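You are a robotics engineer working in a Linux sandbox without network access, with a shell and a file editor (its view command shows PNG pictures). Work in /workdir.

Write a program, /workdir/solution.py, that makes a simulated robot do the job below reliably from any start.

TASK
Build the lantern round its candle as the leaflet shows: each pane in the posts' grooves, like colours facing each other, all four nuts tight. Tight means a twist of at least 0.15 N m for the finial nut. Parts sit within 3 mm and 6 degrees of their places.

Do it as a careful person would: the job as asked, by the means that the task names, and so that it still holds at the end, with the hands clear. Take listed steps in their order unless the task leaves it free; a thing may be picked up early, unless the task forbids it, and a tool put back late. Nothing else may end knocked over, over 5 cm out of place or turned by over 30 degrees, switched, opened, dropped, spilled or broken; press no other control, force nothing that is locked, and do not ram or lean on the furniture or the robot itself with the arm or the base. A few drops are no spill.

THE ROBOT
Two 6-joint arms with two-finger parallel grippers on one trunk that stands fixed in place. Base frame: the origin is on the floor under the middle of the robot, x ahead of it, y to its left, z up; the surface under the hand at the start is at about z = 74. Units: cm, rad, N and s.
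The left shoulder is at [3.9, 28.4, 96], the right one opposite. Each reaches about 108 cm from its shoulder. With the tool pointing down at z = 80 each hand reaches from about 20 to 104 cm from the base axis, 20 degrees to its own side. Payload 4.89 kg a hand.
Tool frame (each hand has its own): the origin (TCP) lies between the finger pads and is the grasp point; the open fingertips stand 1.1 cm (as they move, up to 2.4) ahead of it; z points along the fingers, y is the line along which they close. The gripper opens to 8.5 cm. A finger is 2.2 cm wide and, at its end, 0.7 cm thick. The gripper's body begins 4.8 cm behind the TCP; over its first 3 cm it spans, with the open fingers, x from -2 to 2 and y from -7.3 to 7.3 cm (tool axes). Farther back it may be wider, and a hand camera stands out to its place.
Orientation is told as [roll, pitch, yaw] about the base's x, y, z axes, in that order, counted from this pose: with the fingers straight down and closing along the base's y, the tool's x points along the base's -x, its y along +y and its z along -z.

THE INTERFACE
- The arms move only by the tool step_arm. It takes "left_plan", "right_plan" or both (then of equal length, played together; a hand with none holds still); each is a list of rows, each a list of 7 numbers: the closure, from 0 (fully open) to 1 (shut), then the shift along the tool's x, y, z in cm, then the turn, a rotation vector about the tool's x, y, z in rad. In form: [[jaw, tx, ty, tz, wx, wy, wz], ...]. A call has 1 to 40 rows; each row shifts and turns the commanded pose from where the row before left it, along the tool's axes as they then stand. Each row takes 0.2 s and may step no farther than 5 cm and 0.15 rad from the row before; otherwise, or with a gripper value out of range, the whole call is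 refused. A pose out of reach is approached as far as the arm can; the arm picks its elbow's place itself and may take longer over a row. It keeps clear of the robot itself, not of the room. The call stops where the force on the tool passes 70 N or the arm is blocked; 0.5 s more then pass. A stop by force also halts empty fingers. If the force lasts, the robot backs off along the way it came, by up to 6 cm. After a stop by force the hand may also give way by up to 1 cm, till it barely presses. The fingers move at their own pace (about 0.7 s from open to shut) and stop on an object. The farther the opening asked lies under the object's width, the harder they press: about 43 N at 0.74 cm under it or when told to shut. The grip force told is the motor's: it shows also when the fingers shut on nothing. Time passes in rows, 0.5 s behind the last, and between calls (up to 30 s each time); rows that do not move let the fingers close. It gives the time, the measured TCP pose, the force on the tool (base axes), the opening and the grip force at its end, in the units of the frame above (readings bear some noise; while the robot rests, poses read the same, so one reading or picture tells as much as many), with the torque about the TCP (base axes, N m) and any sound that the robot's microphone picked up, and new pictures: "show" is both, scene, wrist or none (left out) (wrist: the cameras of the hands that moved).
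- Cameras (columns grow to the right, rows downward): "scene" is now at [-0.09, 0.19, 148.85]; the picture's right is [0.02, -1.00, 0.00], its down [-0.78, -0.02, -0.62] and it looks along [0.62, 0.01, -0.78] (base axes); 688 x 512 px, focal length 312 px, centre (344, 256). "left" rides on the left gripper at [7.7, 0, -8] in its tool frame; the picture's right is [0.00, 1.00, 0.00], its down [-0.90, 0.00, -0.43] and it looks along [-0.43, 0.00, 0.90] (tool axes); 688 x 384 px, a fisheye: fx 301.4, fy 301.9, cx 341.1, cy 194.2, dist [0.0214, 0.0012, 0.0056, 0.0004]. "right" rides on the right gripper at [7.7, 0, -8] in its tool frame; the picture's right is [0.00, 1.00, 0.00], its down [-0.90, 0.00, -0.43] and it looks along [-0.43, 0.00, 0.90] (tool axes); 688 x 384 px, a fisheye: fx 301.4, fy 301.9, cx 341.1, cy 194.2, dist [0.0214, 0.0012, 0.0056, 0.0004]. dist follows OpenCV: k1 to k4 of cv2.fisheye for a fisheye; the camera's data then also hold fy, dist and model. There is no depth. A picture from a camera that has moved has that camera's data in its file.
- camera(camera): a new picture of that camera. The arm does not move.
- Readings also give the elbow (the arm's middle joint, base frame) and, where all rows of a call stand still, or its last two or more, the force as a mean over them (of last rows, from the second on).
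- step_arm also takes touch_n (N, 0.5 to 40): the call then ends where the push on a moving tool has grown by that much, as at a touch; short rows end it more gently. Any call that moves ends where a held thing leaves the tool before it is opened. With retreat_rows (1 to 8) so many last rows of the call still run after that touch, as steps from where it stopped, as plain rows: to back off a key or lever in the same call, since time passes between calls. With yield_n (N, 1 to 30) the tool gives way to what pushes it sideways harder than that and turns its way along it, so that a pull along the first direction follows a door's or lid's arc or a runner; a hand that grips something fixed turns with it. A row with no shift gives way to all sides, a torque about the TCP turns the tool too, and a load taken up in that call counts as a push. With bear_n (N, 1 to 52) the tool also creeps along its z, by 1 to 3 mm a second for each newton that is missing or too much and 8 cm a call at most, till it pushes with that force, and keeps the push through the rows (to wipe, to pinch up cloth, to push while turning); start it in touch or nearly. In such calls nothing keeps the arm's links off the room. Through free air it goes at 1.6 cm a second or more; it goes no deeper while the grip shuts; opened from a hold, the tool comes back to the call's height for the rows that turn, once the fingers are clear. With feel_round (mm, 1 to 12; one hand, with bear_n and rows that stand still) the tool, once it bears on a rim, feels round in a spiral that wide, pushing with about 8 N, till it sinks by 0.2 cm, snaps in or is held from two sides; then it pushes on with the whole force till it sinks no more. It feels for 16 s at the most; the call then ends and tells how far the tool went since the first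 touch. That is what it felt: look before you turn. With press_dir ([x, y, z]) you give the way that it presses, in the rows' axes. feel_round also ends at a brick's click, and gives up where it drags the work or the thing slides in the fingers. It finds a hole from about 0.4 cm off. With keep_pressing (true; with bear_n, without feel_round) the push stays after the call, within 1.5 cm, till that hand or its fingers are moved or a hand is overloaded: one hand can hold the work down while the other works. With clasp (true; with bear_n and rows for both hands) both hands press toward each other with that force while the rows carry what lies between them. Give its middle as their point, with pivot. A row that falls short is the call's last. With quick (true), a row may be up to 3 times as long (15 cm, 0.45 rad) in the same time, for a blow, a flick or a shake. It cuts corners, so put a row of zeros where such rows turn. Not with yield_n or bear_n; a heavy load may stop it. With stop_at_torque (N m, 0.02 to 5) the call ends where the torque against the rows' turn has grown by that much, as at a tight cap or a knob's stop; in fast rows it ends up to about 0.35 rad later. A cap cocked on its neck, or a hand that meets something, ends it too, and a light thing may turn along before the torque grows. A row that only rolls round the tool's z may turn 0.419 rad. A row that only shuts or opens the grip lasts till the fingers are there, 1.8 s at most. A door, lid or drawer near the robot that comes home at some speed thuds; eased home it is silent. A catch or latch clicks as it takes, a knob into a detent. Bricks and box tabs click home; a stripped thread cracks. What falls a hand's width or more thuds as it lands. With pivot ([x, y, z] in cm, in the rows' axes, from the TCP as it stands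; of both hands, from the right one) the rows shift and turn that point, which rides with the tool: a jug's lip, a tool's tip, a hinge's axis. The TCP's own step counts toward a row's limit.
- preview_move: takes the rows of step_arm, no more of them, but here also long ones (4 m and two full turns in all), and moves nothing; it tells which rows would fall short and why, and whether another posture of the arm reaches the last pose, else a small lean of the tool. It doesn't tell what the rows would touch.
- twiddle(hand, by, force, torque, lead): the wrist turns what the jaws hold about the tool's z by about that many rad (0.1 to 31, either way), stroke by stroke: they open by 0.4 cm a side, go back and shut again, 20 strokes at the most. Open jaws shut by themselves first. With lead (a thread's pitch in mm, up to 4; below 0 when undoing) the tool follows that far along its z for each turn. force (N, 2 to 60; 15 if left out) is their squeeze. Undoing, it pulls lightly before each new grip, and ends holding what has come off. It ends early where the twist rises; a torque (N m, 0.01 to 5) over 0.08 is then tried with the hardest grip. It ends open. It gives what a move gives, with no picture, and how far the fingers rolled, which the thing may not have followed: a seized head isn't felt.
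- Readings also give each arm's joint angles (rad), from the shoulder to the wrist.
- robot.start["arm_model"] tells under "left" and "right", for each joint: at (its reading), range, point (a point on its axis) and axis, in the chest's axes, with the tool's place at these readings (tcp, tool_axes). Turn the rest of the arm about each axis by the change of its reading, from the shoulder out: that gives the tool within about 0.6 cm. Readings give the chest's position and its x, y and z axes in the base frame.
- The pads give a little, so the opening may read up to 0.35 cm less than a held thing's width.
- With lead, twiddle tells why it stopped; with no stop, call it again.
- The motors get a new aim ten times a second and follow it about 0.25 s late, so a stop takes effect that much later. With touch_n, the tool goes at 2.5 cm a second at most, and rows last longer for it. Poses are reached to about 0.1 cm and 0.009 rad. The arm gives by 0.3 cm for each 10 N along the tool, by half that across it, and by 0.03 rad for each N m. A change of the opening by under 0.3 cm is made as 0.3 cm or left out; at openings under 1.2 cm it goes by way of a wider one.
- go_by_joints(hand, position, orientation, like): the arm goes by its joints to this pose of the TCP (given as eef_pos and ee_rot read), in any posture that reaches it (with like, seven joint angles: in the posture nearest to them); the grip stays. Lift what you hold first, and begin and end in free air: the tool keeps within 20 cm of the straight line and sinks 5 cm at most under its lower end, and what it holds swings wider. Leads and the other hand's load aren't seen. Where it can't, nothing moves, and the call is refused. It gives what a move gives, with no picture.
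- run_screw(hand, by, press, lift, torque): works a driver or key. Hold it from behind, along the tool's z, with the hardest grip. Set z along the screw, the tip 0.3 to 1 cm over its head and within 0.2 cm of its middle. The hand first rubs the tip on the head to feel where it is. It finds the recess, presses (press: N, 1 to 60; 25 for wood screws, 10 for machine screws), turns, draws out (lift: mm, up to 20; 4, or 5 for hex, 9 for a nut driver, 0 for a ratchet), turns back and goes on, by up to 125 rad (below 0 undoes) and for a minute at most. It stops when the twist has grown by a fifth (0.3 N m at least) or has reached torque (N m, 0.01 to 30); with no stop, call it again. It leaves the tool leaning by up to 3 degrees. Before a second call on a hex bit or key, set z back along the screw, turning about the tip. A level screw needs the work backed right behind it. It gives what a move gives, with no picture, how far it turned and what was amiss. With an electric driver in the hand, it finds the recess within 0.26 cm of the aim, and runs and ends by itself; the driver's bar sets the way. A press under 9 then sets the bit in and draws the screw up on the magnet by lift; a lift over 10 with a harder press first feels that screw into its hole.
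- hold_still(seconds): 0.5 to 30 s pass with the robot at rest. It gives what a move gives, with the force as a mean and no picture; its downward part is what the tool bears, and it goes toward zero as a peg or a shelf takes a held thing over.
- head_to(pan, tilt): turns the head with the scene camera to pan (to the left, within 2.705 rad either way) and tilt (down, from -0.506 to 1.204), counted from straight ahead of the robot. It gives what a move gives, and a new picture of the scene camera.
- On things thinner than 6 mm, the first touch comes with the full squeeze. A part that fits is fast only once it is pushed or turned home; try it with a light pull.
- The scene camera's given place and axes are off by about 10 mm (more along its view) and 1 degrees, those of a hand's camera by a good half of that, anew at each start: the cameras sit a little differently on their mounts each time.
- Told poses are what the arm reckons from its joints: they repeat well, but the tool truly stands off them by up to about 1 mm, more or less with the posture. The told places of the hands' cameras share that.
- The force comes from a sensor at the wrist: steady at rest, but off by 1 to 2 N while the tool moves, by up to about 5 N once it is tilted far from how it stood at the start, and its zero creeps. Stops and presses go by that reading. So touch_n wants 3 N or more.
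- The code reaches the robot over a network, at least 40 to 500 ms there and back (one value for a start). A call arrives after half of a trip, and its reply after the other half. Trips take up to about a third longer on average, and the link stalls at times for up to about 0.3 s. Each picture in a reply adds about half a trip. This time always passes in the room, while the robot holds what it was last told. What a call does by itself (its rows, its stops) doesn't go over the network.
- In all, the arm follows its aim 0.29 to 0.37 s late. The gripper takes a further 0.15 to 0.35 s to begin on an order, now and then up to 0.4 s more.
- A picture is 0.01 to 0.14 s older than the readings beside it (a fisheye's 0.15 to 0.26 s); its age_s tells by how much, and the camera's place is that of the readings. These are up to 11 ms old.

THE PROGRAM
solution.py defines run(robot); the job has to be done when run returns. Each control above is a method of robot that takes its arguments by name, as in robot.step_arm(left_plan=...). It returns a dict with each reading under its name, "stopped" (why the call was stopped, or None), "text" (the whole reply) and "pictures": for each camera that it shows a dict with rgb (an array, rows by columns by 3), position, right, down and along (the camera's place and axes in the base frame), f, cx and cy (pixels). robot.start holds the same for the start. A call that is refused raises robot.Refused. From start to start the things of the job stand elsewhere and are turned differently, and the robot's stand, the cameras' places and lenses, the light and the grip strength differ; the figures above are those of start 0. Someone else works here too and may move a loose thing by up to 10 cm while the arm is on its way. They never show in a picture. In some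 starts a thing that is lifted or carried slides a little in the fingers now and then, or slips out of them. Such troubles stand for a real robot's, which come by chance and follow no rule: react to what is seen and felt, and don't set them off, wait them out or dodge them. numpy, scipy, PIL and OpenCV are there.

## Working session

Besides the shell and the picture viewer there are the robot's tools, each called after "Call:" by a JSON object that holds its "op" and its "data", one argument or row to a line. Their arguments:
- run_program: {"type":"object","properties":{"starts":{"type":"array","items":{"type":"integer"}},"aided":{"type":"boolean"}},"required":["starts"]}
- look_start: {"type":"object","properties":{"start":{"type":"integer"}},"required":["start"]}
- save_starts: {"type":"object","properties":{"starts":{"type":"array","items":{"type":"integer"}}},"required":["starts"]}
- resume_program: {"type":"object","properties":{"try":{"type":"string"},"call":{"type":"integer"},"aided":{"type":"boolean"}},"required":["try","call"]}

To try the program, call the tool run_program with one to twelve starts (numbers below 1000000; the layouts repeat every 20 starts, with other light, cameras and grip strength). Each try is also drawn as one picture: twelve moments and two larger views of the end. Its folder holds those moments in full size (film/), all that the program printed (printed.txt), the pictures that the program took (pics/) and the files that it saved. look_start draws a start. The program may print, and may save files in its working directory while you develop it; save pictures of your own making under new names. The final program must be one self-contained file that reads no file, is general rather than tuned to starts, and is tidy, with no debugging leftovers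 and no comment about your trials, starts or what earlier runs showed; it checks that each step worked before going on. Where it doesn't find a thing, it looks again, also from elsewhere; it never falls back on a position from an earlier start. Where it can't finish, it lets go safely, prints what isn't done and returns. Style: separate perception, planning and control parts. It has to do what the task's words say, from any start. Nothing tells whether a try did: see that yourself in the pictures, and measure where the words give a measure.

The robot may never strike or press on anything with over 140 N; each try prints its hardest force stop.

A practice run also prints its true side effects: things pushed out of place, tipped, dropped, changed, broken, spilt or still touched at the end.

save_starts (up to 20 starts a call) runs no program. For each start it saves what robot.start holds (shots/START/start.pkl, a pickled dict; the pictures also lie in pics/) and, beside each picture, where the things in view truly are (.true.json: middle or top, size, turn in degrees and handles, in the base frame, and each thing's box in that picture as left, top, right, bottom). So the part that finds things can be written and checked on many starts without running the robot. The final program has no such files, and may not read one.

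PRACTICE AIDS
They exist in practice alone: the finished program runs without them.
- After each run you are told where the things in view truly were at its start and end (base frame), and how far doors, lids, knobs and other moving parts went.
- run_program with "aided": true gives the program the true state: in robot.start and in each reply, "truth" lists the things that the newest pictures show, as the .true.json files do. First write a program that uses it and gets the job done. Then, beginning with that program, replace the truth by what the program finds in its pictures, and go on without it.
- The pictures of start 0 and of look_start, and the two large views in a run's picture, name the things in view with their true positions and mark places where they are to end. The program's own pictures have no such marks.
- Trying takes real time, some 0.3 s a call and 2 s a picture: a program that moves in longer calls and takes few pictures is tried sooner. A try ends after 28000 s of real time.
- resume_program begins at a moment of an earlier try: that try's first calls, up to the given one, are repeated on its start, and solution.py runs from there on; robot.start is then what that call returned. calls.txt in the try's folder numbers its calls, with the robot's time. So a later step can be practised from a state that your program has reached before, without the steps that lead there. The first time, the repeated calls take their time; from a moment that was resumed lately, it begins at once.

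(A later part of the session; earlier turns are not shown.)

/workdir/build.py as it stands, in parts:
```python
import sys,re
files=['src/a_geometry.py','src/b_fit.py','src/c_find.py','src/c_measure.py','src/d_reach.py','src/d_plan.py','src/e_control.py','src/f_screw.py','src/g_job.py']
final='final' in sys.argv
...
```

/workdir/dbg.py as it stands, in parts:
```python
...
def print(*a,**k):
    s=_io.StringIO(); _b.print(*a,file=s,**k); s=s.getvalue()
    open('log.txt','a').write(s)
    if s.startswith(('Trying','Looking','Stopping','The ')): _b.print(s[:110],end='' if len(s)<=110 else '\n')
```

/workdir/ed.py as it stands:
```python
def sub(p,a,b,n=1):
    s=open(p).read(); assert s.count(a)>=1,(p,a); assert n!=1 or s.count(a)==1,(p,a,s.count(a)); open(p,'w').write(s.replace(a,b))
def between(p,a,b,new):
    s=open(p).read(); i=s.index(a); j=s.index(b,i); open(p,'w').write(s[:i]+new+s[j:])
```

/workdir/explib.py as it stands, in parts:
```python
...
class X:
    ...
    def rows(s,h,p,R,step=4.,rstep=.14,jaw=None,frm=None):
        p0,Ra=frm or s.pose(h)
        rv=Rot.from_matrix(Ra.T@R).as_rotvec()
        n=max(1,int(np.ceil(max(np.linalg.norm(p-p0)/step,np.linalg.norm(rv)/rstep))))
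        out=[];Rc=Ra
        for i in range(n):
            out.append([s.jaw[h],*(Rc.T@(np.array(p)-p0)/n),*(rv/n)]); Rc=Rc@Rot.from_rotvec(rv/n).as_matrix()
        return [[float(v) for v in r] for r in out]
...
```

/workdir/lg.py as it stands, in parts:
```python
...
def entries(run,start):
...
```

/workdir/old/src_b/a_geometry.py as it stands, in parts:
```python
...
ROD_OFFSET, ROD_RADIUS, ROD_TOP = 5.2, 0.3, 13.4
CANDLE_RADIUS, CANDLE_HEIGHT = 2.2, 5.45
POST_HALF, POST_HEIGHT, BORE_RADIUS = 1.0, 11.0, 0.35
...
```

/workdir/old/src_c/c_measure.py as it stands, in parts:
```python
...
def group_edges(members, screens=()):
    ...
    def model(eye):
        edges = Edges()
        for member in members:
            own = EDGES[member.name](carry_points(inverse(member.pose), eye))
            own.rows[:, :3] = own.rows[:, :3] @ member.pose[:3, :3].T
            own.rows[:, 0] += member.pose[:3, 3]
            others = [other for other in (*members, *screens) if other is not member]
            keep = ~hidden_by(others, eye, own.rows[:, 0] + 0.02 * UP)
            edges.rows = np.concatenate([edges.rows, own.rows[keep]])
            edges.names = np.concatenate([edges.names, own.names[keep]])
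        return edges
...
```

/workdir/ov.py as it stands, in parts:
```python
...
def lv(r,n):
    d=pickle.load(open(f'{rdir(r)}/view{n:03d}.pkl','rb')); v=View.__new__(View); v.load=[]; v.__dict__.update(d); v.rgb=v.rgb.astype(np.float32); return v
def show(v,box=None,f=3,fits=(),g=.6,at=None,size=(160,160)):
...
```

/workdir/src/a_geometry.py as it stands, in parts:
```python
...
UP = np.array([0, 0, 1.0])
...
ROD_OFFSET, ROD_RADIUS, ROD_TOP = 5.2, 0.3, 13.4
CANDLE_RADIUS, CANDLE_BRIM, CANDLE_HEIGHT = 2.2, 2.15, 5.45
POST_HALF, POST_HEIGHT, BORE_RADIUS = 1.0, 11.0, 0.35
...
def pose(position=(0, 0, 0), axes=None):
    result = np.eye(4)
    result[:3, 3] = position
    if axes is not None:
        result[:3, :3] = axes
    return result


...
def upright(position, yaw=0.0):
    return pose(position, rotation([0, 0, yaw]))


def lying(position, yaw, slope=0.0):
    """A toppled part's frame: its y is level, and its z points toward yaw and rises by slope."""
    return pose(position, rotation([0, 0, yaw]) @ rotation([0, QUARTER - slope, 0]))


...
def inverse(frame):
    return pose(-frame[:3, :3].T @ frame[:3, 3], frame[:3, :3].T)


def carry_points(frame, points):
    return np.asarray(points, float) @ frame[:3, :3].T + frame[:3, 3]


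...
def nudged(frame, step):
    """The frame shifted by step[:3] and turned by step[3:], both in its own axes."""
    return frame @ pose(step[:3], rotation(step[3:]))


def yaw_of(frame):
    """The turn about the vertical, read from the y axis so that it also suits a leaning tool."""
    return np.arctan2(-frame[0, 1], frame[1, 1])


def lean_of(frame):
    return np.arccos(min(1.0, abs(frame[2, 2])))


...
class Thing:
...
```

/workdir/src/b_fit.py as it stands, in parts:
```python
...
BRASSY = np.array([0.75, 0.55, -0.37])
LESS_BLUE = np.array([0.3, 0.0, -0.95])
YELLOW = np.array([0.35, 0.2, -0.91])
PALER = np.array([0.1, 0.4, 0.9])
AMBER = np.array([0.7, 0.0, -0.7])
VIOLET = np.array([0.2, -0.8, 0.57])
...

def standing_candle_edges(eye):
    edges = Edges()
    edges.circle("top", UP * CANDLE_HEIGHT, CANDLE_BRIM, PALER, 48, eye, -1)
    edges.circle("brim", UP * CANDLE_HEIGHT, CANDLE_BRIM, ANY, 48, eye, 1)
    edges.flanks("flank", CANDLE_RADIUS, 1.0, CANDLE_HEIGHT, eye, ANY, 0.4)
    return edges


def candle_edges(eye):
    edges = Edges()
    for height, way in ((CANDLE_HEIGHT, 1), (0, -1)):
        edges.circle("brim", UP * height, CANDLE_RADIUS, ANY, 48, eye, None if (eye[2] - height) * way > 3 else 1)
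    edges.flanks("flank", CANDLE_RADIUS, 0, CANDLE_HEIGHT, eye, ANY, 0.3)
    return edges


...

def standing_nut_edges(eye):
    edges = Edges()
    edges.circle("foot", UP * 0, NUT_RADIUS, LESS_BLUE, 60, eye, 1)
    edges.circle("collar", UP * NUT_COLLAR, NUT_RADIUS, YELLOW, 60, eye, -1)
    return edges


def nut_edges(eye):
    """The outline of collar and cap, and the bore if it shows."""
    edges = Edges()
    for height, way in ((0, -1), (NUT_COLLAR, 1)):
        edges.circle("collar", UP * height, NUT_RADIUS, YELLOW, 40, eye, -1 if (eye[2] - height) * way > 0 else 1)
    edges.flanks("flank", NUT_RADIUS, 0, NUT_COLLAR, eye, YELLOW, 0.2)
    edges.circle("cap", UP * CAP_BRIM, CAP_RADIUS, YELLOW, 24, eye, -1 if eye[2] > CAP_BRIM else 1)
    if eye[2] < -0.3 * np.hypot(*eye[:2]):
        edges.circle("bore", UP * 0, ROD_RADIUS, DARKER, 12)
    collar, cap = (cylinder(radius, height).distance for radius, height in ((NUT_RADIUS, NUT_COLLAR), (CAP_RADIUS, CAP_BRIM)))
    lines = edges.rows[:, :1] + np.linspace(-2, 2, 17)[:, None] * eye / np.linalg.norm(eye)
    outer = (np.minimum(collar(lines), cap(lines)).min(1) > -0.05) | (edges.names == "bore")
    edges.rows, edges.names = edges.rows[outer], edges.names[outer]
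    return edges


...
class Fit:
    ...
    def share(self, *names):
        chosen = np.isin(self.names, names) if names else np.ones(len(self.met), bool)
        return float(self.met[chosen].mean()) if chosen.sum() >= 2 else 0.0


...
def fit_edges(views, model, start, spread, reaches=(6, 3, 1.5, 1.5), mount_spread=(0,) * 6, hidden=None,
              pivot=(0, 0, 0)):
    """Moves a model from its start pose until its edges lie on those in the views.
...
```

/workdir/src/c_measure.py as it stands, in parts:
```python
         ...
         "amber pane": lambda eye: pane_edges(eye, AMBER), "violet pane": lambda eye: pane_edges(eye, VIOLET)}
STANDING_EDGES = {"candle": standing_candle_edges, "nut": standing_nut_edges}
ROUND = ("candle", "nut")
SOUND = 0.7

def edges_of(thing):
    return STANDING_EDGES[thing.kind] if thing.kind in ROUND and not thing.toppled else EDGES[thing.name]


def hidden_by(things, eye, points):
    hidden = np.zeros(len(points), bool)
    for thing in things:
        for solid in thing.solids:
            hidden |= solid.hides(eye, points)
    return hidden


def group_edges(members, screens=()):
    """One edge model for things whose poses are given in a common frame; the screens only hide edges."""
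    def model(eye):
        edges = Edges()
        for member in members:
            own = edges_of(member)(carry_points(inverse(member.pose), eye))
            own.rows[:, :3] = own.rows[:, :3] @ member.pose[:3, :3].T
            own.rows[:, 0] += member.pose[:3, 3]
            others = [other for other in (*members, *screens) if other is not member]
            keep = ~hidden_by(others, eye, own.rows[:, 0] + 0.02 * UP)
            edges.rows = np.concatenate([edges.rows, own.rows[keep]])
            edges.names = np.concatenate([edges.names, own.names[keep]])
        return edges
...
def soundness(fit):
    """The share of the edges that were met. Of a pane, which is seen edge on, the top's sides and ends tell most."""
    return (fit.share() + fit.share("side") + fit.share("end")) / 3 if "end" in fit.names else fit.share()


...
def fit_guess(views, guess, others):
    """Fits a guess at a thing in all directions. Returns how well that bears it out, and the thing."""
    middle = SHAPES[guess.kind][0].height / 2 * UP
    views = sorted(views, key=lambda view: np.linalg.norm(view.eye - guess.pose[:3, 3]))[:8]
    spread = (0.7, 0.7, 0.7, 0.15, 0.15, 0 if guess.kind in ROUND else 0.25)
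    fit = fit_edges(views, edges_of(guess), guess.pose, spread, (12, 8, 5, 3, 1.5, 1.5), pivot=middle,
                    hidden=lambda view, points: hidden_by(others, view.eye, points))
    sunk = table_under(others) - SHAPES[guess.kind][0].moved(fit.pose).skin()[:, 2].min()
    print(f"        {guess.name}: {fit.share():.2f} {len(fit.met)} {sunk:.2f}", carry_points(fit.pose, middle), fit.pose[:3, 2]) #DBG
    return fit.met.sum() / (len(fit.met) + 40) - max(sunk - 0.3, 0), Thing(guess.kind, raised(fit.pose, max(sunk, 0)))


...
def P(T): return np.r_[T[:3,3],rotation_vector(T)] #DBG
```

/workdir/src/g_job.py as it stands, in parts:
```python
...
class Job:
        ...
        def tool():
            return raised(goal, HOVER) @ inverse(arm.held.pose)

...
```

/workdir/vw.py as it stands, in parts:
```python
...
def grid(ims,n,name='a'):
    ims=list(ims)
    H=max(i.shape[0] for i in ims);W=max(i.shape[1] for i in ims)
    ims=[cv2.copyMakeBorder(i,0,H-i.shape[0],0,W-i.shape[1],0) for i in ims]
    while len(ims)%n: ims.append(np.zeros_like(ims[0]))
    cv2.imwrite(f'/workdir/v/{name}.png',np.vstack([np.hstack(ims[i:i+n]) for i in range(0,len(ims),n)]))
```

```bash
cd /workdir && for f in ov.py lg.py m35.py m47.py m49.py m55.py m62.py m63.py m64.py m65.py m66.py t_drop.py sl.sh; do echo "=== $f"; cat $f; done; nproc
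```

```text
=== ov.py
import sys,glob,pickle
sys.path.insert(0,'/workdir/src')
from b_fit import *
from vw import grid
np.set_printoptions(precision=3,suppress=True,linewidth=170)
def P(T): return np.r_[T[:3,3],rotation_vector(T)]
def rdir(r): return glob.glob(f'/workdir/runs/{r:03d}_*')[0]
def lv(r,n):
    d=pickle.load(open(f'{rdir(r)}/view{n:03d}.pkl','rb')); v=View.__new__(View); v.load=[]; v.__dict__.update(d); v.rgb=v.rgb.astype(np.float32); return v
def show(v,box=None,f=3,fits=(),g=.6,at=None,size=(160,160)):
    if at is not None:
        c=v.project(np.array(at,float)); box=(int(np.clip(c[0]-size[0]/2,0,688-size[0])),int(np.clip(c[1]-size[1]/2,0,v.rgb.shape[0]-size[1])),*size)
    x0,y0,w,h=box or (0,0,688,v.rgb.shape[0])
    a=(255*(np.clip(v.rgb[y0:y0+h,x0:x0+w,::-1],0,255)/255.)**g).astype(np.uint8)
    a=cv2.resize(a,None,fx=f,fy=f,interpolation=cv2.INTER_CUBIC)
    for model,T in fits:
        e=model(carry_points(inverse(T),v.eye)); W=carry_points(T,e.rows[:,0]); s=v.sees(W)
        for p,ok in zip(v.project(W),s):
            q=((p-[x0,y0]+.5)*f-.5)
            cv2.circle(a,(int(round(q[0])),int(round(q[1]))),1,(0,0,255) if ok else (255,128,0),-1)
    return a
def rdir(r): return glob.glob(f'/workdir/runs/{r:03d}_*')[0] if isinstance(r,int) else f'/workdir/runs/{r[0]:03d}_start{r[1]}'
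=== lg.py
"""parse logs: yields (run,start,view,caller,line)"""
from ov import *
import re,os
def entries(run,start):
    d=rdir((run,start)); f=d+'/log.txt'
    if not os.path.exists(f): f=d+'/printed.txt'
    cur=None; out=[]
    for l in open(f):
        m=re.search(r't=[\d.]+ (left|right) ([a-z ]+) from \[\s*(\S+)\s+(\S+?)\s*\] yaw (\S+) tilt (\S+)',l)
        if m: cur=dict(side=m[1],name=m[2],xy=(float(m[3]),float(m[4])),yaw=float(m[5]),tilt=float(m[6]))
        m=re.search(r'\[view (\d+) t=\d+ (\w+)\]\s+(standing|held) ([a-z ]+):',l)
        if m: out.append(dict(n=int(m[1]),by=m[2],what=m[3],name=m[4],cur=cur,line=l.strip()))
    return out
def surveys(run,st):
    d=rdir((run,st)); out=[]; cur=[]
    for f in sorted(glob.glob(d+'/view*.pkl')):
        n=int(f[-7:-4]); v=lv((run,st),n)
        if 'survey_views' in v.by:
            cur.append(v)
            if len(cur)==12: out.append(cur); cur=[]
    from c_find import wood_tint
    for s in out:
        for h in (s[:6],s[6:]):
            w=wood_tint(h,74.02)
            for v in h: v.wood=w
    return out
=== m35.py
from ov import *
from d_plan import *
import re,sys,os
def bases(r):
    out={}
    for l in open(rdir(r)+'/log.txt'):
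        m=re.search(r'calibration (\w+) \S+ \[(.*?)\]',l)
        if m: a=np.array(m[2].split(),float); out[m[1]]=upright(a[:3],a[5])
    return out
if __name__=='__main__':
  for r in [(20,s) for s in (3,4,5,8,9,10,11,13)]:
    B=bases(r); L=open(rdir(r)+'/log.txt').read().split('\n'); npanes=0
    for i,l in enumerate(L):
        if re.search(r'confirm\]\s+standing \w+ pane',l): npanes+=1
        if re.search(r'standing roof',l) : break
        ns=re.findall(r'view (\d+) t=\d+ locate_lantern',l)
        m=re.search(r'located \w+: (\d+)',l)
        if not ns or int(m[1])<800: continue
        vs=[lv(r,int(n)) for n in ns]; b=B[vs[0].side]
        parts=SEATS[:5+min(npanes+('True' in l),4)]
        b=fit_lantern(vs,b,parts,[],0.4).pose
        out=[]
        for s in SEATS[1:5]:
            others=[Thing(p.kind,b@p.pose) for p in parts if p is not s]
            f=fit_edges(vs,post_edges,b@s.pose,(.06,.06,0,0,0,.15),(6,3,1.5,1.5),hidden=lambda v,p:hidden_by(others,v.eye,p))
            out.append('%5.1f (%.2f %d)'%(np.degrees(P(inverse(b@s.pose)@f.pose)[5]),f.share(),len(f.met)))
        print(r,npanes,'F' if 'True' in l else ' ',*out)
=== m47.py
from lg import *
from g_job import *
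from m35 import bases
import time
def job(r,k,built):
    class R: start=pickle.load(open(f'shots/{r[1]%20}/start.pkl','rb'))
    j=Job(R); j.bases=bases(r); j.table=j.bases['left'][2,3]; j.built={SEATS[i]:SEATS[i] for i in built}
    j.take_stock(Evidence(surveys(*r)[k],j.table)); return j
def walk(j,name,verbose=True):
    parts=sorted((t for t in j.loose if t.name==name),key=lambda t:-t.pose[0,3])
    for _ in range(7):
        t=time.time(); tr=j.choose(parts); th=tr.thing; b=j.bases['left']; pick=th.pose@tr.grip; pl=b@tr.place
        if verbose: print('   ',tr.side,th.name,'pick',pick[:3,3],'z',pick[:3,2],'->',pl[:3,3],'lying' if lean_of(pl)>.2 else '','toolz',(pl@tr.grip)[:3,2],'SEAT' if tr.seat in SEATS else '',round(time.time()-t,1))
        j.loose.remove(th); j.arms[tr.side].aim=pl@tr.grip
        if tr.seat in SEATS: j.built[tr.seat]=tr.seat; return tr,_
        part=Thing(th.kind,pl,th.colour); j.loose.append(part)
        if part.name==name: parts=[part]
if __name__=='__main__':
  for r,k,kind,built in (((21,12),1,'post',[0,1,2,3]),((21,16),1,'post',[0,1,2,3]),((21,19),3,'post',[0]),((21,19),4,'post',[0,1,2,3])):
    j=job(r,k,built); walk(j,kind)
=== m49.py
from m47 import *
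import os,io,contextlib
RUNS=[(21,0),(19,1),(21,2),(20,3),(20,4),(20,5),(19,6),(19,7),(20,8),(20,9),(20,10),(20,11),(21,12),(20,13),(21,15),(21,16),(21,17),(21,18),(21,19)]
def fresh(r):
    class R: start=pickle.load(open(f'shots/{r[1]%20}/start.pkl','rb'))
    j=Job(R); j.bases=bases(r); j.table=j.bases['left'][2,3]; return j
if not os.path.exists('scenes.pkl'):
    S={}
    for r in RUNS:
        j=fresh(r); vs=surveys(*r)[0]; M={}
        for m in re.finditer(r'calibration (\w+) \S+ \[.*?\] \[(.*?)\]',open(rdir(r)+'/log.txt').read()): M[m[1]]=nudged(NOMINAL_MOUNT,np.array(m[2].split(),float))
        for v in vs: v.camera=v.tool@M[v.side]
        with contextlib.redirect_stdout(io.StringIO()): j.take_stock(Evidence(vs,j.table))
        S[r]=([(t.kind,t.pose,t.colour) for t in j.loose],j.table_top)
    pickle.dump(S,open('scenes.pkl','wb'))
S=pickle.load(open('scenes.pkl','rb'))
def scene(r):
    j=fresh(r); j.loose=[Thing(k,p.copy(),c) for k,p,c in S[r][0]]; j.table_top=S[r][1]; return j
if __name__=='__main__':
  for r in RUNS:
    j=scene(r); rng=np.random.default_rng(r[1]); out=[]; t=time.time()
    for th in j.loose:
        if th.kind=='post': th.pose=th.pose@upright([0,0,0],QUARTER*rng.integers(4))
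    for name in ['candle']+['post']*4+[x.name for x in SEATS[5:10]]:
        try:
            tr,n=walk(j,name,False); c=carry_points(tr.grip,UP*HANDLING[tr.thing.kind].ahead)[2]
            out.append('%s%s%.1f/%.1f'%('*'*n,name[0],c,lean_of(tr.grip)))
        except (Setback,IndexError) as e: out.append('FAIL '+name)
    print(r[1],*out,round(time.time()-t),flush=True)
=== m55.py
from lg import *
from c_measure import *
import c_measure
B=Thing('base',upright([66,2.5,74.04]))
c=Thing('candle',lying([65.22,-20.85,76.24],np.arctan2(-.54,.84))@pose(-CANDLE_HEIGHT/2*UP))
for n in (50,51):
    v=lv((22,24),n); c.pose=measure_resting(v,c,[B]); wick_ahead([v],c); print()
for r,ns in (((22,24),(52,56,57)),((22,20),(40,41,42)),((22,29),(40,41)),((22,35),(26,27)),((21,12),(26,)),((21,16),(26,)),((20,3),(26,))):
  for n in ns:
    v=lv(r,n)
    if not v.held: continue
    h=Thing(*v.held); print(r,n,round(h.pose[2,3],2))
    measure_slide(v,h)
=== m62.py
from lg import *
from c_measure import *
ims=[]
for n in (46,65,69,80):
    v=lv((25,23),n)
    ims.append(show(v,box=(194,30,300,250),f=3))
grid(ims,2)
=== m63.py
from lg import *
from c_measure import *
ims=[]
th=Thing('pane',upright([79.12,-8.1,74.82],np.radians(-5)),'violet')
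for n in (79,80,94):
    v=lv((25,27),n)
    f=best_fit([v],edges_of(th),th.pose,(.5,.5,0,0,0,.08),[])
    print(P(f.pose),{k:round(f.share(k),2) for k in set(f.names)})
    ims.append(show(v,at=[79.1,-8.2,83],size=(200,300),f=3,fits=[(edges_of(th),f.pose)]))
grid(ims,3)
=== m64.py
from lg import *
from c_measure import *
def mk(rc=0.75,zc=1.95,zt=2.2,rh=0.3):
  def m(eye):
    e=Edges()
    below=eye[2]<0
    e.circle("foot",UP*0,NUT_RADIUS,ANY,40,eye,None if eye[2]<-1 else 1)
    e.circle("collar",UP*NUT_COLLAR,NUT_RADIUS,ANY,40,eye,None if eye[2]>2.3 else 1)
    e.flanks("flank",NUT_RADIUS,0,NUT_COLLAR,eye,ANY,0.2)
    e.circle("cap",UP*zc,rc,ANY,24,eye,None if eye[2]>3 else 1)
    e.flanks("flank",rc,NUT_COLLAR,zc,eye,ANY,0.2)
    e.line('tip',[0,-.03,zt],[0,.03,zt],UP,ANY,.02,0)
    if eye[2]<-1: e.circle("bore",UP*0,rh,DARKER,12)
    else: e.circle('x',UP*NUT_COLLAR,rc,ANY,24,eye,1)
    return e
  return m
ims=[]
v=lv((25,26),131); T=measure_resting(v,Thing('nut',upright([42.42,-23.97,74.04])),[])
ims.append(show(v,at=T[:3,3]+UP,size=(80,80),f=6,fits=[(mk(),T)]))
vs=[lv((25,26),n) for n in (144,145,159,201)]
T=lying([56.4,-11.1,75.05],np.radians(180),-0.75)@pose(-1.1*UP)
f=fit_edges(vs,mk(),T,(.4,.4,.1,.2,.2,0),(8,5,3,1.5,1.5),pivot=1.1*UP); print(f.share(),carry_points(f.pose,1.1*UP),f.pose[:3,2],np.degrees(np.arccos(f.pose[2,2])))
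for v in vs: ims.append(show(v,at=[56.4,-11.1,75],size=(80,80),f=6,fits=[(mk(),f.pose)]))
v=lv((25,26),129); ims.append(show(v,at=(v.tool@v.held[1])[:3,3]+UP,size=(160,160),f=3,fits=[(mk(),v.tool@v.held[1])]))
grid(ims,3)
=== m65.py
from m47 import *
import io,contextlib
def fit(views,T,model,spread):
    views=sorted(views,key=lambda v:np.linalg.norm(v.eye-T[:3,3]))[:8]
    return fit_edges(views,model,T,spread,(5,3,1.5,1.5),pivot=1.1*UP)
def test(r,k,built):
    with contextlib.redirect_stdout(io.StringIO()): j=job(r,k,built)
    vs=surveys(*r)[k]
    for n in [t for t in j.loose if t.kind=='nut']:
        t=time.time()
        a=fit(vs,n.pose,nut_edges,(.4,.4,.1,0.02,0.02,0)); out=[]
        for slope,h in ((0,1.3),(-.68,.98)):
            fs=[fit(vs,lying(n.pose[:3,3]+h*UP,y,slope)@pose(-1.1*UP),nut_edges,(.4,.4,.4,.3,.03,0)) for y in np.arange(8)*np.pi/4]
            b=max(fs,key=Fit.share); out.append('%.2f %s %s'%(b.share(),carry_points(b.pose,1.1*UP),b.pose[:3,2]))
        print(r,k,n.pose[:2,3],'stand %.2f'%a.share(),*out,round(time.time()-t,1))
if __name__=='__main__':
  test((25,26),-1,list(range(13))); test((25,26),-2,list(range(13))); test((25,26),-3,list(range(13))); test((25,26),1,[]); test((25,27),1,list(range(7)))
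=== m66.py
from lg import *
from c_measure import *
import c_measure,io,contextlib
def mk(foot,zn=5.4,rf=2.05,zf=5.6):
    def m(eye):
        e=Edges()
        if foot: e.circle("brim",UP*0,2.2,ANY,48,eye,None if eye[2]<-3 else 1)
        e.circle("brim",UP*zn,2.2,ANY,48,eye,1)
        if eye[2]-zf>3: e.circle("brim",UP*zf,rf,ANY,48,eye,-1)
        e.flanks("flank",CANDLE_RADIUS,0,CANDLE_HEIGHT,eye,ANY,0.3)
        return e
    return m
from m35 import bases
truth={14:(47.6,-39.6),21:(56.6,-4.8),22:(52.8,16.5),23:(56.4,-2.1),27:(83.1,-27.1),28:(52.4,20.4),25:(60.3,-8.4),26:(58.6,-24.5)}
for s,t in truth.items():
    B=bases((25,s))
    for e in entries(25,s):
        if e['name']!='candle' or e['what']!='standing': continue
        v=lv((25,s),e['n']); b=B[v.side]
        p=upright([*(e['cur']['xy'] if e['cur'] and e['n']>24 else t),b[2,3]]) if e['by']!='confirm' else raised(b,1.2)
        out=[]
        for m in (standing_candle_edges,candle_edges,mk(1),mk(1,5.45,2.15,5.45)):
            f=best_fit([v],m,p,(.5,.5,0,0,0,0),[]); out.append('%.2f %5.2f %5.2f |'%(f.share(),*(f.pose[:2,3]-(t if e['by']!='confirm' else b[:2,3]))))
        print(s,e['n'],e['by'][:7].ljust(7),*out)
=== t_drop.py
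# practice hook: lets parts fall or sit shallow on purpose
DROP={'candle':[1],'post':[1,4]}; SHALLOW={'candle':[2,3,4,5],'post':[3,6,7,8]}; END='amber pane'
_rng=[None]; _picks=Counter()
_take=Job.take
def _take2(self,arm,thing,grip):
    if _rng[0] is None: _rng[0]=np.random.default_rng(int(abs(arm.robot.start['left_eef_pos'][0])*100+abs(arm.robot.start['right_eef_pos'][1])*1e4))
    r=_rng[0]; d=0
    if not thing.toppled:
        _picks[thing.kind]+=1
        if _picks[thing.kind] in SHALLOW.get(thing.kind,()): d=r.choice([0.5,1.2,2.3,3.0]); print('SHALLOW',d)
    _take(self,arm,thing,raised(grip,d))
    arm.held.pose=pose(d*inverse(grip)[:3,2])@arm.held.pose
    if not thing.toppled and _picks[thing.kind] in DROP.get(thing.kind,()): arm._drop=r.integers(6,22); print('DROP at row',arm._drop)
Job.take=_take2
_send=Arm.send
def _send2(self,rows,**o):
    n=getattr(self,'_drop',None)
    if n is None or not self.held: return _send(self,rows,**o)
    if n>=len(rows): self._drop-=len(rows); return _send(self,rows,**o)
    self._drop=None; j=1-(self.opening+1.0)/8.5
    plan=[[1.0 if k<n else j,*map(float,row)] for k,row in enumerate(rows[:n+5])]
    self.reading=self.robot.step_arm(**{self.side+'_plan':plan}); print('DROPPED at',self.pose[:3,3])
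    self.aim=self.pose
    return _send(self,[self.STILL])
Arm.send=_send2
_fill=Job.fill
def _fill2(self,name):
    if name==END: raise robot_Refused[0]('test over')
    return _fill(self,name)
Job.fill=_fill2
robot_Refused=[None]; _run=run
def run(robot):
    robot_Refused[0]=robot.Refused; _run(robot)
=== sl.sh
#!/bin/bash
# short log
sed -e 's/pane \(amber\|violet\) [0-9. -]*; \([0-9.-]*; \)\?//g' -e 's/nut 0\.[0-9]*; //g' "$1" | grep -v "^roof 0\|^board 0\|^rack 0\|^base 0\|stock\|calibration\|stroke\|tighten\|grooves\|lantern:\|resurvey\|^$" | cut -c1-${2:-170}
2
```

```bash
cd /workdir && grep -n "nut" runs/025_start26/log.txt | grep -v "stock\|^roof\|nut 0\." | tail -50 | cut -c1-200; grep -h "standing nut" runs/02[0-5]_*/log.txt | sed -e 's/.*t=[0-9]* \(\w*\)\] *standing nut: \([0-9.]*\).*/\1 \2/' | sort | uniq -c | awk '{print $2,$3,$1}' | tr '\n' ';'
```

```text
34:   [view 44 t=269 pick_up]      standing nut: 1.00 [0.022 0.011 0.   ]
35:   [view 45 t=284 hover]      held nut: 0.98 [-0.035  0.069]
36:   [view 46 t=294 confirm]      standing nut: 1.00 [-0.057 -0.039  0.   ]
126:   [view 93 t=827 views_of]      standing nut: 1.00 [ 0.015 -0.021  0.   ]
127:   t=827.4 right nut from [ 61.265 -30.021] yaw -0.0 tilt 0.0 to [ 5.2  5.2 12.5]
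128:   [view 94 t=833 pick_up]      standing nut: 1.00 [-0.011  0.036  0.   ]
129:   [view 95 t=850 hover]      held nut: 0.80 [-0.008  0.074]
131:      nut touch [71.205  7.666 87.202]
144:   [view 96 t=975 views_of]      standing nut: 1.00 [ 0.071 -0.117  0.   ]
145:   t=975.4 right nut from [ 57.821 -12.617] yaw 1.83 tilt 0.0 to [-5.2 -5.2 12.5]
146:   [view 97 t=982 pick_up]      standing nut: 1.00 [-0.06  -0.052  0.   ]
147:Looking again: the nut left the right hand.
154:   [view 110 t=1073 views_of]      standing nut: 1.00 [0.029 0.004 0.   ]
155:   t=1073.2 right nut from [ 57.779 -12.496] yaw -1.05 tilt 0.0 to [-5.2 -5.2 12.5]
156:   [view 111 t=1080 pick_up]      standing nut: 1.00 [0.063 0.064 0.   ]
157:Looking again: the nut left the right hand.
164:   [view 124 t=1165 views_of]      standing nut: 1.00 [0.097 0.044 0.   ]
165:   t=1165.1 right nut from [ 57.847 -12.456] yaw -1.05 tilt 0.0 to [-5.2 -5.2 12.5]
166:   [view 125 t=1171 pick_up]      standing nut: 1.00 [ 0.051 -0.004  0.   ]
167:   [view 126 t=1190 hover]      held nut: 0.94 [-0.005  0.072]
169:      nut touch [60.778 -2.692 87.202]
182:   [view 127 t=1320 views_of]      standing nut: 1.00 [ 0.174 -0.01   0.   ]
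183:   t=1320.5 right nut from [ 52.674 -22.01 ] yaw 1.57 tilt 0.0 to [-5.2  5.2 12.5]
184:   [view 128 t=1327 pick_up]      standing nut: 1.00 [-0.063 -0.042  0.   ]
185:   [view 129 t=1342 hover]      held nut: 0.90 [-0.074  0.07 ]
187:      nut touch [60.809  7.678 87.222]
200:   [view 130 t=1477 views_of]      standing nut: 1.00 [-0.08  -0.218  0.   ]
201:   t=1476.8 right nut from [ 42.42  -23.968] yaw 1.31 tilt 0.0 to [ 5.2 -5.2 12.5]
202:   [view 131 t=1482 pick_up]      standing nut: 1.00 [-0.054  0.     0.   ]
203:Looking again: the nut left the right hand.
210:   [view 144 t=1567 views_of]      standing nut: 0.75 [ 0.298 -0.05   0.   ]
211:   t=1567.4 right nut from [ 56.798 -11.05 ] yaw 0.26 tilt 0.0 to [ 5.2 -5.2 12.5]
212:   [view 145 t=1574 pick_up]      standing nut: 0.52 [0.196 0.066 0.   ]
213:Looking again: the nut isn't where it was seen.
220:   [view 158 t=1646 views_of]      standing nut: 0.73 [ 0.324 -0.038  0.   ]
221:   t=1645.9 right nut from [ 56.824 -11.038] yaw 0.26 tilt 0.0 to [ 5.2 -5.2 12.5]
222:   [view 159 t=1652 pick_up]      standing nut: 0.52 [0.192 0.058 0.   ]
223:Looking again: the nut isn't where it was seen.
230:   [view 172 t=1725 views_of]      standing nut: 0.75 [ 0.311 -0.072  0.   ]
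231:   t=1725.0 right nut from [ 56.811 -11.072] yaw 0.26 tilt 0.0 to [ 5.2 -5.2 12.5]
232:   [view 173 t=1733 pick_up]      standing nut: 0.48 [0.192 0.095 0.   ]
233:Looking again: the nut isn't where it was seen.
240:   [view 186 t=1812 views_of]      standing nut: 0.77 [ 0.069 -0.065  0.   ]
241:   t=1812.0 right nut from [ 56.819 -11.065] yaw 0.26 tilt 0.0 to [ 5.2 -5.2 12.5]
242:   [view 187 t=1818 pick_up]      standing nut: 0.47 [0.176 0.107 0.   ]
243:Looking again: the nut isn't where it was seen.
250:   [view 200 t=1895 views_of]      standing nut: 0.75 [ 0.351 -0.055  0.   ]
251:   t=1894.8 right nut from [ 56.851 -11.055] yaw 0.26 tilt 0.0 to [ 5.2 -5.2 12.5]
252:   [view 201 t=1903 pick_up]      standing nut: 0.43 [0.122 0.085 0.   ]
253:Stopping: the nut isn't where it was seen. Not done: nut.
confirm 0.60 1;confirm 0.68 1;confirm 0.73 1;confirm 1.00 10;look_over 0.75 1;look_over 0.92 2;look_over 0.93 3;look_over 0.95 1;look_over 0.97 3;look_over 0.98 3;look_over 1.00 49;pick_up 0.00 2;pick_up 0.43 1;pick_up 0.47 1;pick_up 0.48 1;pick_up 0.52 3;pick_up 0.55 1;pick_up 0.58 1;pick_up 0.62 2;pick_up 0.72 1;pick_up 0.75 1;pick_up 0.77 1;pick_up 0.83 2;pick_up 0.85 2;pick_up 0.90 1;pick_up 0.97 3;pick_up 0.98 6;pick_up 1.00 77;views_of 0.63 1;views_of 0.73 1;views_of 0.75 3;views_of 0.77 1;views_of 0.95 1;views_of 0.98 2;views_of 1.00 36;
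```

```bash
cd /workdir && cat > m67.py <<'EOF'
from lg import *
from c_measure import *
import time
def rests(spot):
    return [upright(spot)]+[lying(spot+h*UP,y,s)@pose(-1.1*UP) for s,h in ((0,1.3),(-.68,.98)) for y in np.arange(8)*np.pi/4]
def att(views,spot):
    out=[]
    for T in rests(spot):
        frame=upright(spot); m=Thing('nut',inverse(frame)@T)
        def model(eye):
            own=nut_edges(carry_points(inverse(m.pose),eye)); own.rows[:,:3]=own.rows[:,:3]@m.pose[:3,:3].T; own.rows[:,0]+=m.pose[:3,3]; return own
        f=fit_edges(views,model,frame,(.5,.5,0,0,0,.3*m.toppled),(10,6,3,1.5,1.5))
        out.append((f.share(),f.pose@m.pose))
    g=[out[:1],out[1:9],out[9:]]
    return [max(x,key=lambda o:o[0]) for x in g]
def rep(r,ns,spot):
    t=time.time(); a=att([lv(r,n) for n in ns],np.array(spot))
    print(r,ns,*['%.2f %s %4.0f |'%(s,carry_points(T,1.1*UP)[:2].round(2),np.degrees(yaw_of(T))) for s,T in a],round(time.time()-t,1))
if __name__=='__main__':
  for ns in ([144],[158],[172],[186],[200],[145],[159],[173],[187],[201],[144,145]): rep((25,26),ns,[56.6,-11.05,74.04])
  for ns,xy in (([93],(61.265,-30.02)),([94],(61.265,-30.02)),([96],(57.82,-12.6)),([97],(57.82,-12.6)),([130],(42.42,-23.97)),([131],(42.42,-23.97))): rep((25,26),ns,[*xy,74.04])
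EOF
python3 m67.py; grep -H "standing nut: 0\.[0-8]" runs/02[0-5]_*/log.txt | grep -v 025_start26 | cut -c1-140
```

```text
(25, 26) [144] 0.71 [ 56.79 -11.06]   -0 | 0.82 [ 56.29 -11.1 ]  179 | 0.99 [ 56.36 -11.07]  173 | 0.2
(25, 26) [158] 0.71 [ 56.81 -11.03]   -0 | 0.80 [ 56.3  -11.09]  179 | 1.00 [ 56.37 -11.06]  173 | 0.2
(25, 26) [172] 0.67 [ 56.8  -11.12]   -0 | 0.82 [ 56.26 -11.11]  180 | 1.00 [ 56.36 -11.09]  174 | 0.2
(25, 26) [186] 0.71 [ 56.81 -11.07]   -0 | 0.79 [ 56.3  -11.12]  178 | 1.00 [ 56.38 -11.08]  172 | 0.2
(25, 26) [200] 0.73 [ 56.84 -11.08]   -0 | 0.82 [ 56.32 -11.1 ]  179 | 1.00 [ 56.4  -11.06]  173 | 0.2
(25, 26) [145] 0.40 [ 56.98 -11.02]   -0 | 0.53 [ 56.32 -11.07] -180 | 0.89 [ 56.4  -11.03]  175 | 0.2
(25, 26) [159] 0.37 [ 57.   -11.03]   -0 | 0.53 [ 56.37 -11.38] -137 | 0.87 [ 56.43 -11.02]  176 | 0.2
(25, 26) [173] 0.35 [ 57.   -10.98]   -0 | 0.54 [ 56.36 -11.39] -134 | 0.89 [ 56.4  -11.03]  175 | 0.2
(25, 26) [187] 0.42 [ 56.97 -11.02]   -0 | 0.52 [ 56.32 -11.07] -179 | 0.88 [ 56.4  -11.01]  175 | 0.2
(25, 26) [201] 0.40 [ 56.96 -11.01]   -0 | 0.55 [ 56.3  -11.07] -179 | 0.89 [ 56.37 -11.02]  176 | 0.2
(25, 26) [144, 145] 0.44 [ 56.82 -11.06]   -0 | 0.63 [ 56.3  -11.07]  179 | 0.92 [ 56.38 -11.05]  174 | 0.5
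(25, 26) [93] 1.00 [ 61.27 -30.02]   -0 | 0.82 [ 61.62 -30.01]    1 | 0.91 [ 61.1  -29.68]  100 | 0.2
(25, 26) [94] 1.00 [ 61.26 -29.98]   -0 | 0.54 [ 61.26 -30.3 ]  -45 | 0.55 [ 61.05 -30.26]  -78 | 0.2
(25, 26) [96] 1.00 [ 57.81 -12.6 ]   -0 | 0.68 [ 57.82 -12.28]   90 | 0.76 [ 58.1  -12.75]   -0 | 0.2
(25, 26) [97] 0.92 [ 57.75 -12.66]   -0 | 0.54 [ 57.82 -12.92]  -80 | 0.61 [ 57.71 -12.58]  117 | 0.2
(25, 26) [130] 1.00 [ 42.43 -23.96]   -0 | 0.77 [ 42.37 -23.6 ]   93 | 0.76 [ 42.69 -24.18]  -20 | 0.2
(25, 26) [131] 1.00 [ 42.37 -23.95]   -0 | 0.48 [ 42.64 -23.98]   40 | 0.59 [ 42.4  -23.98]   60 | 0.2
runs/020_start10/log.txt:   [view 80 t=641 pick_up]      standing nut: 0.00 [ 0.131 -0.222  0.   ]
runs/020_start10/log.txt:   [view 103 t=1176 pick_up]      standing nut: 0.72 [-0.044  0.091  0.   ]
runs/020_start11/log.txt:   [view 89 t=1092 pick_up]      standing nut: 0.62 [0.009 0.039 0.   ]
runs/020_start11/log.txt:   [view 103 t=1165 pick_up]      standing nut: 0.58 [0.008 0.061 0.   ]
runs/020_start11/log.txt:   [view 117 t=1243 pick_up]      standing nut: 0.55 [-0.023  0.057  0.   ]
runs/020_start11/log.txt:   [view 131 t=1316 pick_up]      standing nut: 0.62 [0.005 0.032 0.   ]
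runs/020_start11/log.txt:   [view 145 t=1387 pick_up]      standing nut: 0.52 [0.005 0.012 0.   ]
runs/020_start13/log.txt:   [view 99 t=940 pick_up]      standing nut: 0.77 [-0.026  0.038  0.   ]
runs/020_start3/log.txt:   [view 94 t=801 pick_up]      standing nut: 0.85 [-0.084  0.003  0.   ]
runs/020_start8/log.txt:   [view 98 t=767 pick_up]      standing nut: 0.83 [0.007 0.051 0.   ]
runs/020_start8/log.txt:   [view 107 t=1187 pick_up]      standing nut: 0.83 [ 0.015 -0.009  0.   ]
runs/020_start8/log.txt:   [view 121 t=1275 pick_up]      standing nut: 0.85 [ 0.036 -0.025  0.   ]
runs/021_start15/log.txt:   [view 88 t=969 pick_up]      standing nut: 0.75 [-0.049  0.009  0.   ]
runs/021_start16/log.txt:   [view 28 t=189 look_over]      standing nut: 0.75 [ 0.076 -0.179  0.   ]
runs/021_start16/log.txt:   [view 30 t=219 confirm]      standing nut: 0.68 [-0.096 -0.057  0.   ]
runs/023_start52/log.txt:   [view 60 t=423 pick_up]      standing nut: 0.00 [0. 0. 0.]
runs/023_start52/log.txt:   [view 76 t=540 confirm]      standing nut: 0.60 [-0.006  0.114  0.   ]
runs/023_start52/log.txt:   [view 77 t=542 confirm]      standing nut: 0.73 [-0.028  0.081  0.   ]
runs/025_start28/log.txt:   [view 73 t=996 views_of]      standing nut: 0.63 [0.066 0.004 0.   ]
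```

```bash
cd /workdir && cat > m68.py <<'EOF'
from m67 import *
import os
ims=[]
for run in (20,21,23,25):
  for d in sorted(glob.glob(f'runs/{run:03d}_start*')):
    s=int(d.split('start')[1]); E=[e for e in entries(run,s) if e['name']=='nut']
    for i,e in enumerate(E):
        if (run,s)==(25,26) and e['n']>140: continue
        v=lv((run,s),e['n'])
        if e['what']=='held':
            h=Thing(*v.held); fr=upright((v.tool@h.pose)[:3,3],yaw_of(v.tool)); out=[]
            for m in (standing_nut_edges,nut_edges):
                f=fit_edges([v],m,fr,(.3,.05,0,0,0,0),(8,4,2,1.5)); out.append('%.2f %s'%(f.share(),P(inverse(fr)@f.pose)[:2]))
            print('HELD',run,s,e['n'],*out)
        elif e['by']=='pick_up':
            spot=np.array([*e['cur']['xy'],74.04]); a=att([v],spot)
            f=fit_edges([v],standing_nut_edges,upright(spot),(.5,.5,0,0,0,0),(10,6,3,1.5,1.5))
            d=np.linalg.norm(f.pose[:2,3]-a[0][1][:2,3])
            if a[0][0]<.85 or f.share()<.9 or d>.06: print(run,s,e['n'],'old %.2f'%f.share(),*['%.2f'%x[0] for x in a],'%.2f'%d); ims.append(show(v,at=spot+UP,size=(90,90),f=2,fits=[(nut_edges,a[0][1])]))
grid(ims,8)
EOF
python3 m68.py > t.out; grep -v HELD t.out; grep HELD t.out | awk 'NR%4==0'
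```

```text
20 10 80 old 0.00 0.00 0.07 0.10 0.33
21 15 88 old 0.73 0.73 0.58 0.64 0.01
23 52 60 old 0.00 0.00 0.01 0.04 0.00
HELD 20 10 104 0.77 [0.012 0.055] 0.74 [0.014 0.051]
HELD 20 13 100 0.88 [0.019 0.051] 0.86 [0.022 0.051]
HELD 20 3 95 0.80 [-0.01   0.097] 0.71 [-0.017  0.098]
HELD 20 4 80 0.81 [0.002 0.062] 0.79 [0.004 0.056]
HELD 20 5 94 0.86 [0.064 0.01 ] 0.85 [0.062 0.011]
HELD 20 8 99 0.86 [-0.037  0.054] 0.86 [-0.037  0.055]
HELD 20 9 84 0.82 [0.071 0.027] 0.70 [0.07  0.029]
HELD 21 0 69 0.89 [-0.049  0.044] 0.94 [-0.05   0.039]
HELD 21 15 72 0.82 [0.011 0.079] 0.79 [0.006 0.073]
HELD 21 17 72 0.76 [ 0.04  -0.002] 0.90 [-0.009  0.02 ]
HELD 21 18 112 0.88 [-0.004  0.064] 0.83 [-0.001  0.056]
HELD 23 42 57 0.96 [ 0.006 -0.006] 1.00 [ 0.003 -0.006]
HELD 25 14 79 0.95 [-0.003 -0.056] 0.94 [-0.025 -0.076]
HELD 25 21 90 1.00 [0.018 0.031] 0.97 [0.019 0.028]
HELD 25 22 30 0.98 [ 0.01  -0.003] 1.00 [ 0.004 -0.002]
HELD 25 22 97 0.50 [-0.204  0.052] 0.50 [-0.208  0.051]
HELD 25 23 100 0.92 [0.006 0.046] 0.89 [0.004 0.044]
HELD 25 25 93 0.82 [0.038 0.033] 0.79 [0.036 0.031]
HELD 25 26 45 0.98 [0.034 0.069] 0.97 [0.03  0.066]
HELD 25 28 69 0.86 [0.004 0.074] 0.82 [0.002 0.071]
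```

```bash
cd /workdir && python3 - <<'EOF'
from ed import *
sub('src/a_geometry.py','CANDLE_RADIUS, CANDLE_BRIM, CANDLE_HEIGHT = 2.2, 2.15, 5.45','CANDLE_RADIUS, CANDLE_HEIGHT = 2.2, 5.45')
between('src/b_fit.py','def standing_candle_edges','def candle_edges','')
between('src/b_fit.py','def standing_nut_edges','def nut_edges','')
sub('src/b_fit.py','PALER = np.array([0.1, 0.4, 0.9])\n','')
sub('src/b_fit.py','LESS_BLUE = np.array([0.3, 0.0, -0.95])\n','')
sub('src/c_measure.py','STANDING_EDGES = {"candle": standing_candle_edges, "nut": standing_nut_edges}\n','')
between('src/c_measure.py','def edges_of','def hidden_by','')
sub('src/c_measure.py','edges_of(member)(','EDGES[member.name](')
sub('src/c_measure.py','edges_of(guess)','EDGES[guess.name]')
EOF
grep -n "edges_of\|PALER\|LESS_BLUE\|CANDLE_BRIM" src/*.py; grep -H "SLID" runs/02[0-5]_*/log.txt | cut -c1-140 | sed 's/runs.//;s/.log.txt//'
```

```text
020_start3:      SLID roof: 0.81 [-0.059  0.03   0.047 -0.002  0.001 -0.001]
020_start5:      SLID post: 0.98 [ 0.005 -0.019  0.326  0.006  0.006  0.   ]
020_start8:      SLID post: 0.96 [-0.07  -0.037  0.298  0.001  0.005 -0.001]
021_start15:      SLID violet pane: 0.80 [-0.001  0.086 -0.005 -0.    -0.003  0.003]
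021_start15:      SLID violet pane: 0.81 [-0.044  0.092  0.016 -0.    -0.004  0.001]
021_start16:      SLID post: 0.99 [-0.176  0.054  0.436  0.     0.012 -0.001]
021_start16:      SLID post: 0.68 [-0.198  0.012  0.273 -0.002  0.161  0.006]
021_start16:   [view 48 t=416 put_back]      SLID post: 0.75 [-0.189  0.007  0.261 -0.003  0.157  0.007]
021_start17:      SLID post: 0.78 [-0.003 -0.011  0.059  0.004 -0.005 -0.005]
021_start18:      SLID post: 0.99 [-0.018 -0.006  0.276 -0.001  0.018  0.002]
021_start18:      SLID amber pane: 1.00 [ 0.001  0.011  0.658 -0.004 -0.003 -0.005]
021_start19:      SLID post: 0.69 [-0.037 -0.003 -0.034  0.022  0.048 -0.002]
021_start19:   [view 60 t=436 put_back]      SLID post: 0.68 [ 0.347 -0.072 -0.508  0.014  0.004 -0.   ]
022_start20:      SLID post: 1.00 [-0.05  -0.016  3.098  0.004 -0.001 -0.   ]
022_start20:      SLID post: 0.99 [-0.156 -0.001  0.652  0.004  0.006  0.   ]
022_start24:      SLID post: 0.99 [-0.152  0.007  0.634 -0.004  0.009 -0.003]
022_start29:      SLID post: 0.99 [-0.112 -0.039  0.561 -0.01   0.007 -0.006]
022_start29:      SLID post: 1.00 [-0.062 -0.027  3.181 -0.    -0.    -0.002]
022_start35:      SLID post: 0.99 [-0.073 -0.001  2.394 -0.002  0.002  0.001]
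023_start42:      SLID post: 0.96 [-0.024  0.003  0.178 -0.004 -0.003 -0.004]
023_start42:      SLID post: 0.99 [-0.135  0.015  2.489  0.001  0.009 -0.001]
023_start42:      SLID post: 0.95 [-0.079  0.009  2.584 -0.001 -0.001 -0.   ]
023_start44:      SLID post: 0.97 [-0.046 -0.014  3.114  0.005 -0.003  0.001]
023_start44:      SLID post: 1.00 [-0.033 -0.01   1.192 -0.001  0.004 -0.001]
023_start49:      SLID post: 0.99 [-0.06  -0.068  0.383 -0.002  0.001 -0.003]
023_start49:      SLID post: 0.95 [-0.174 -0.086  1.4   -0.01   0.014  0.001]
023_start49:      SLID post: 0.96 [-0.029 -0.067  0.176 -0.003 -0.008 -0.005]
023_start52:      SLID post: 0.96 [-0.142  0.006  1.343 -0.002  0.008  0.   ]
025_start21:      SLID post: 0.94 [-0.169 -0.077  0.416 -0.004  0.006  0.001]
025_start21:      SLID post: 0.96 [-0.082 -0.086  0.146 -0.014 -0.003  0.   ]
025_start21:      SLID amber pane: 0.64 [-0.242  0.02   0.624  0.     0.046  0.002]
025_start21:      SLID amber pane: 0.89 [-0.028  0.03   0.657  0.004  0.004  0.   ]
025_start21:      SLID amber pane: 1.00 [ 0.007  0.032  0.64   0.001 -0.002  0.   ]
025_start26:      SLID post: 0.95 [-0.118  0.003  1.731  0.003  0.004 -0.   ]
025_start26:      SLID violet pane: 0.82 [ 0.102  0.088  0.307  0.003 -0.024 -0.001]
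025_start26:      SLID violet pane: 0.93 [-0.226  0.086 -0.059  0.004  0.019 -0.   ]
025_start26:      SLID roof: 0.91 [-0.003  0.01   0.291 -0.001 -0.004 -0.004]
025_start27:      SLID post: 0.99 [-0.23  -0.032  0.499 -0.002  0.02   0.   ]
025_start27:      SLID violet pane: 0.81 [ 0.093 -0.058  2.927 -0.004 -0.059  0.003]
025_start27:      SLID violet pane: 0.61 [-0.207 -0.108  1.575 -0.002 -0.005 -0.   ]
025_start27:      SLID violet pane: 0.79 [ 0.298 -0.052 -0.093 -0.001 -0.021  0.002]
025_start27:      SLID violet pane: 0.77 [-0.011 -0.054  0.027 -0.001 -0.001  0.002]
025_start27:      SLID violet pane: 0.81 [ 0.061  0.046  0.454 -0.004 -0.021  0.002]
```

```bash
cd /workdir && cat > m69.py <<'EOF'
from lg import *
from c_measure import *
def helds(kind,runs=(19,20,21,22,23,25)):
  for run in runs:
    for d in sorted(glob.glob(f'runs/{run:03d}_start*')):
      s=int(d.split('start')[1])
      for e in entries(run,s):
        if e['what']=='held' and e['name'].endswith(kind):
            v=lv((run,s),e['n']); yield (run,s,e['n']),v,Thing(*v.held)
def drops(v,h,spread,reaches=(4,2,1.5)):
    model=group_edges([h]); down=-v.tool[2,:3]; out=[]
    for d in np.arange(0,4.1,.3):
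        st=nudged(v.tool,np.r_[d*down,0,0,0])
        f=fit_edges([v],model,st,spread,reaches); p=P(inverse(v.tool)@f.pose); out.append((soundness(f),p[:3]@down,p))
    return out
if __name__=='__main__':
  for k,v,h in helds('pane'):
    model=group_edges([h])
    f=fit_edges([v],model,v.tool,(0.03,0.05,0.03,0.005,0.003,0.005),(3,2,1.5))
    o=drops(v,h,(.03,.06,.15,.005,.003,.005))
    near=max(x[0] for x in o if abs(x[1])<.2); far=max((x for x in o if x[1]>=.2),key=lambda x:x[0])
    if soundness(f)<.9 or far[0]>.75: print(k,h.colour,'tilt %.1f'%lean_of(v.tool),'steady %.2f (%.2f %.2f %.2f)'%(soundness(f),f.share(),f.share('side'),f.share('end')),'near %.2f far %.2f at %.2f'%(near,*far[:2]))
EOF
python3 m69.py
```

```text
(19, 1, 52) amber tilt 0.0 steady 0.90 (0.89 1.00 0.80) near 1.00 far 0.63 at 0.45
(19, 1, 53) amber tilt 0.0 steady 0.87 (0.86 1.00 0.75) near 0.98 far 0.70 at 2.73
(19, 1, 57) amber tilt 0.0 steady 1.00 (1.00 1.00 1.00) near 1.00 far 0.78 at 0.52
(19, 1, 58) amber tilt 0.0 steady 0.74 (0.72 1.00 0.50) near 0.74 far 0.75 at 0.94
(19, 1, 63) violet tilt 0.0 steady 0.86 (0.85 1.00 0.73) near 1.00 far 0.83 at 0.35
(19, 1, 67) violet tilt 0.0 steady 1.00 (0.99 1.00 1.00) near 1.00 far 0.79 at 0.50
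(19, 1, 68) violet tilt 0.0 steady 0.83 (0.82 0.96 0.70) near 0.81 far 0.74 at 0.42
(19, 2, 89) amber tilt 0.0 steady 0.82 (0.80 1.00 0.67) near 0.82 far 0.74 at 0.41
(19, 2, 90) amber tilt 0.0 steady 0.74 (0.71 1.00 0.50) near 1.00 far 0.74 at 0.39
(19, 2, 94) amber tilt 0.0 steady 0.70 (0.70 0.90 0.50) near 0.97 far 0.67 at 0.51
(19, 2, 95) amber tilt 0.0 steady 0.66 (0.68 0.81 0.50) near 0.93 far 0.69 at 0.43
(19, 2, 99) violet tilt 0.2 steady 0.87 (0.86 1.00 0.75) near 0.87 far 0.81 at 0.36
(19, 2, 100) violet tilt 0.2 steady 0.85 (0.85 0.96 0.75) near 0.85 far 0.83 at 0.24
(19, 2, 104) violet tilt 0.0 steady 0.74 (0.72 1.00 0.50) near 0.74 far 0.60 at 0.40
(19, 2, 105) violet tilt 0.0 steady 0.74 (0.71 1.00 0.50) near 0.74 far 0.74 at 0.49
(19, 6, 71) amber tilt 0.0 steady 1.00 (1.00 1.00 1.00) near 1.00 far 0.85 at 0.25Traceback (most recent call last):
  File "/workdir/m69.py", line 21, in <module>
    near=max(x[0] for x in o if abs(x[1])<.2); far=max((x for x in o if x[1]>=.2),key=lambda x:x[0])
ValueError: max() iterable argument is empty
```

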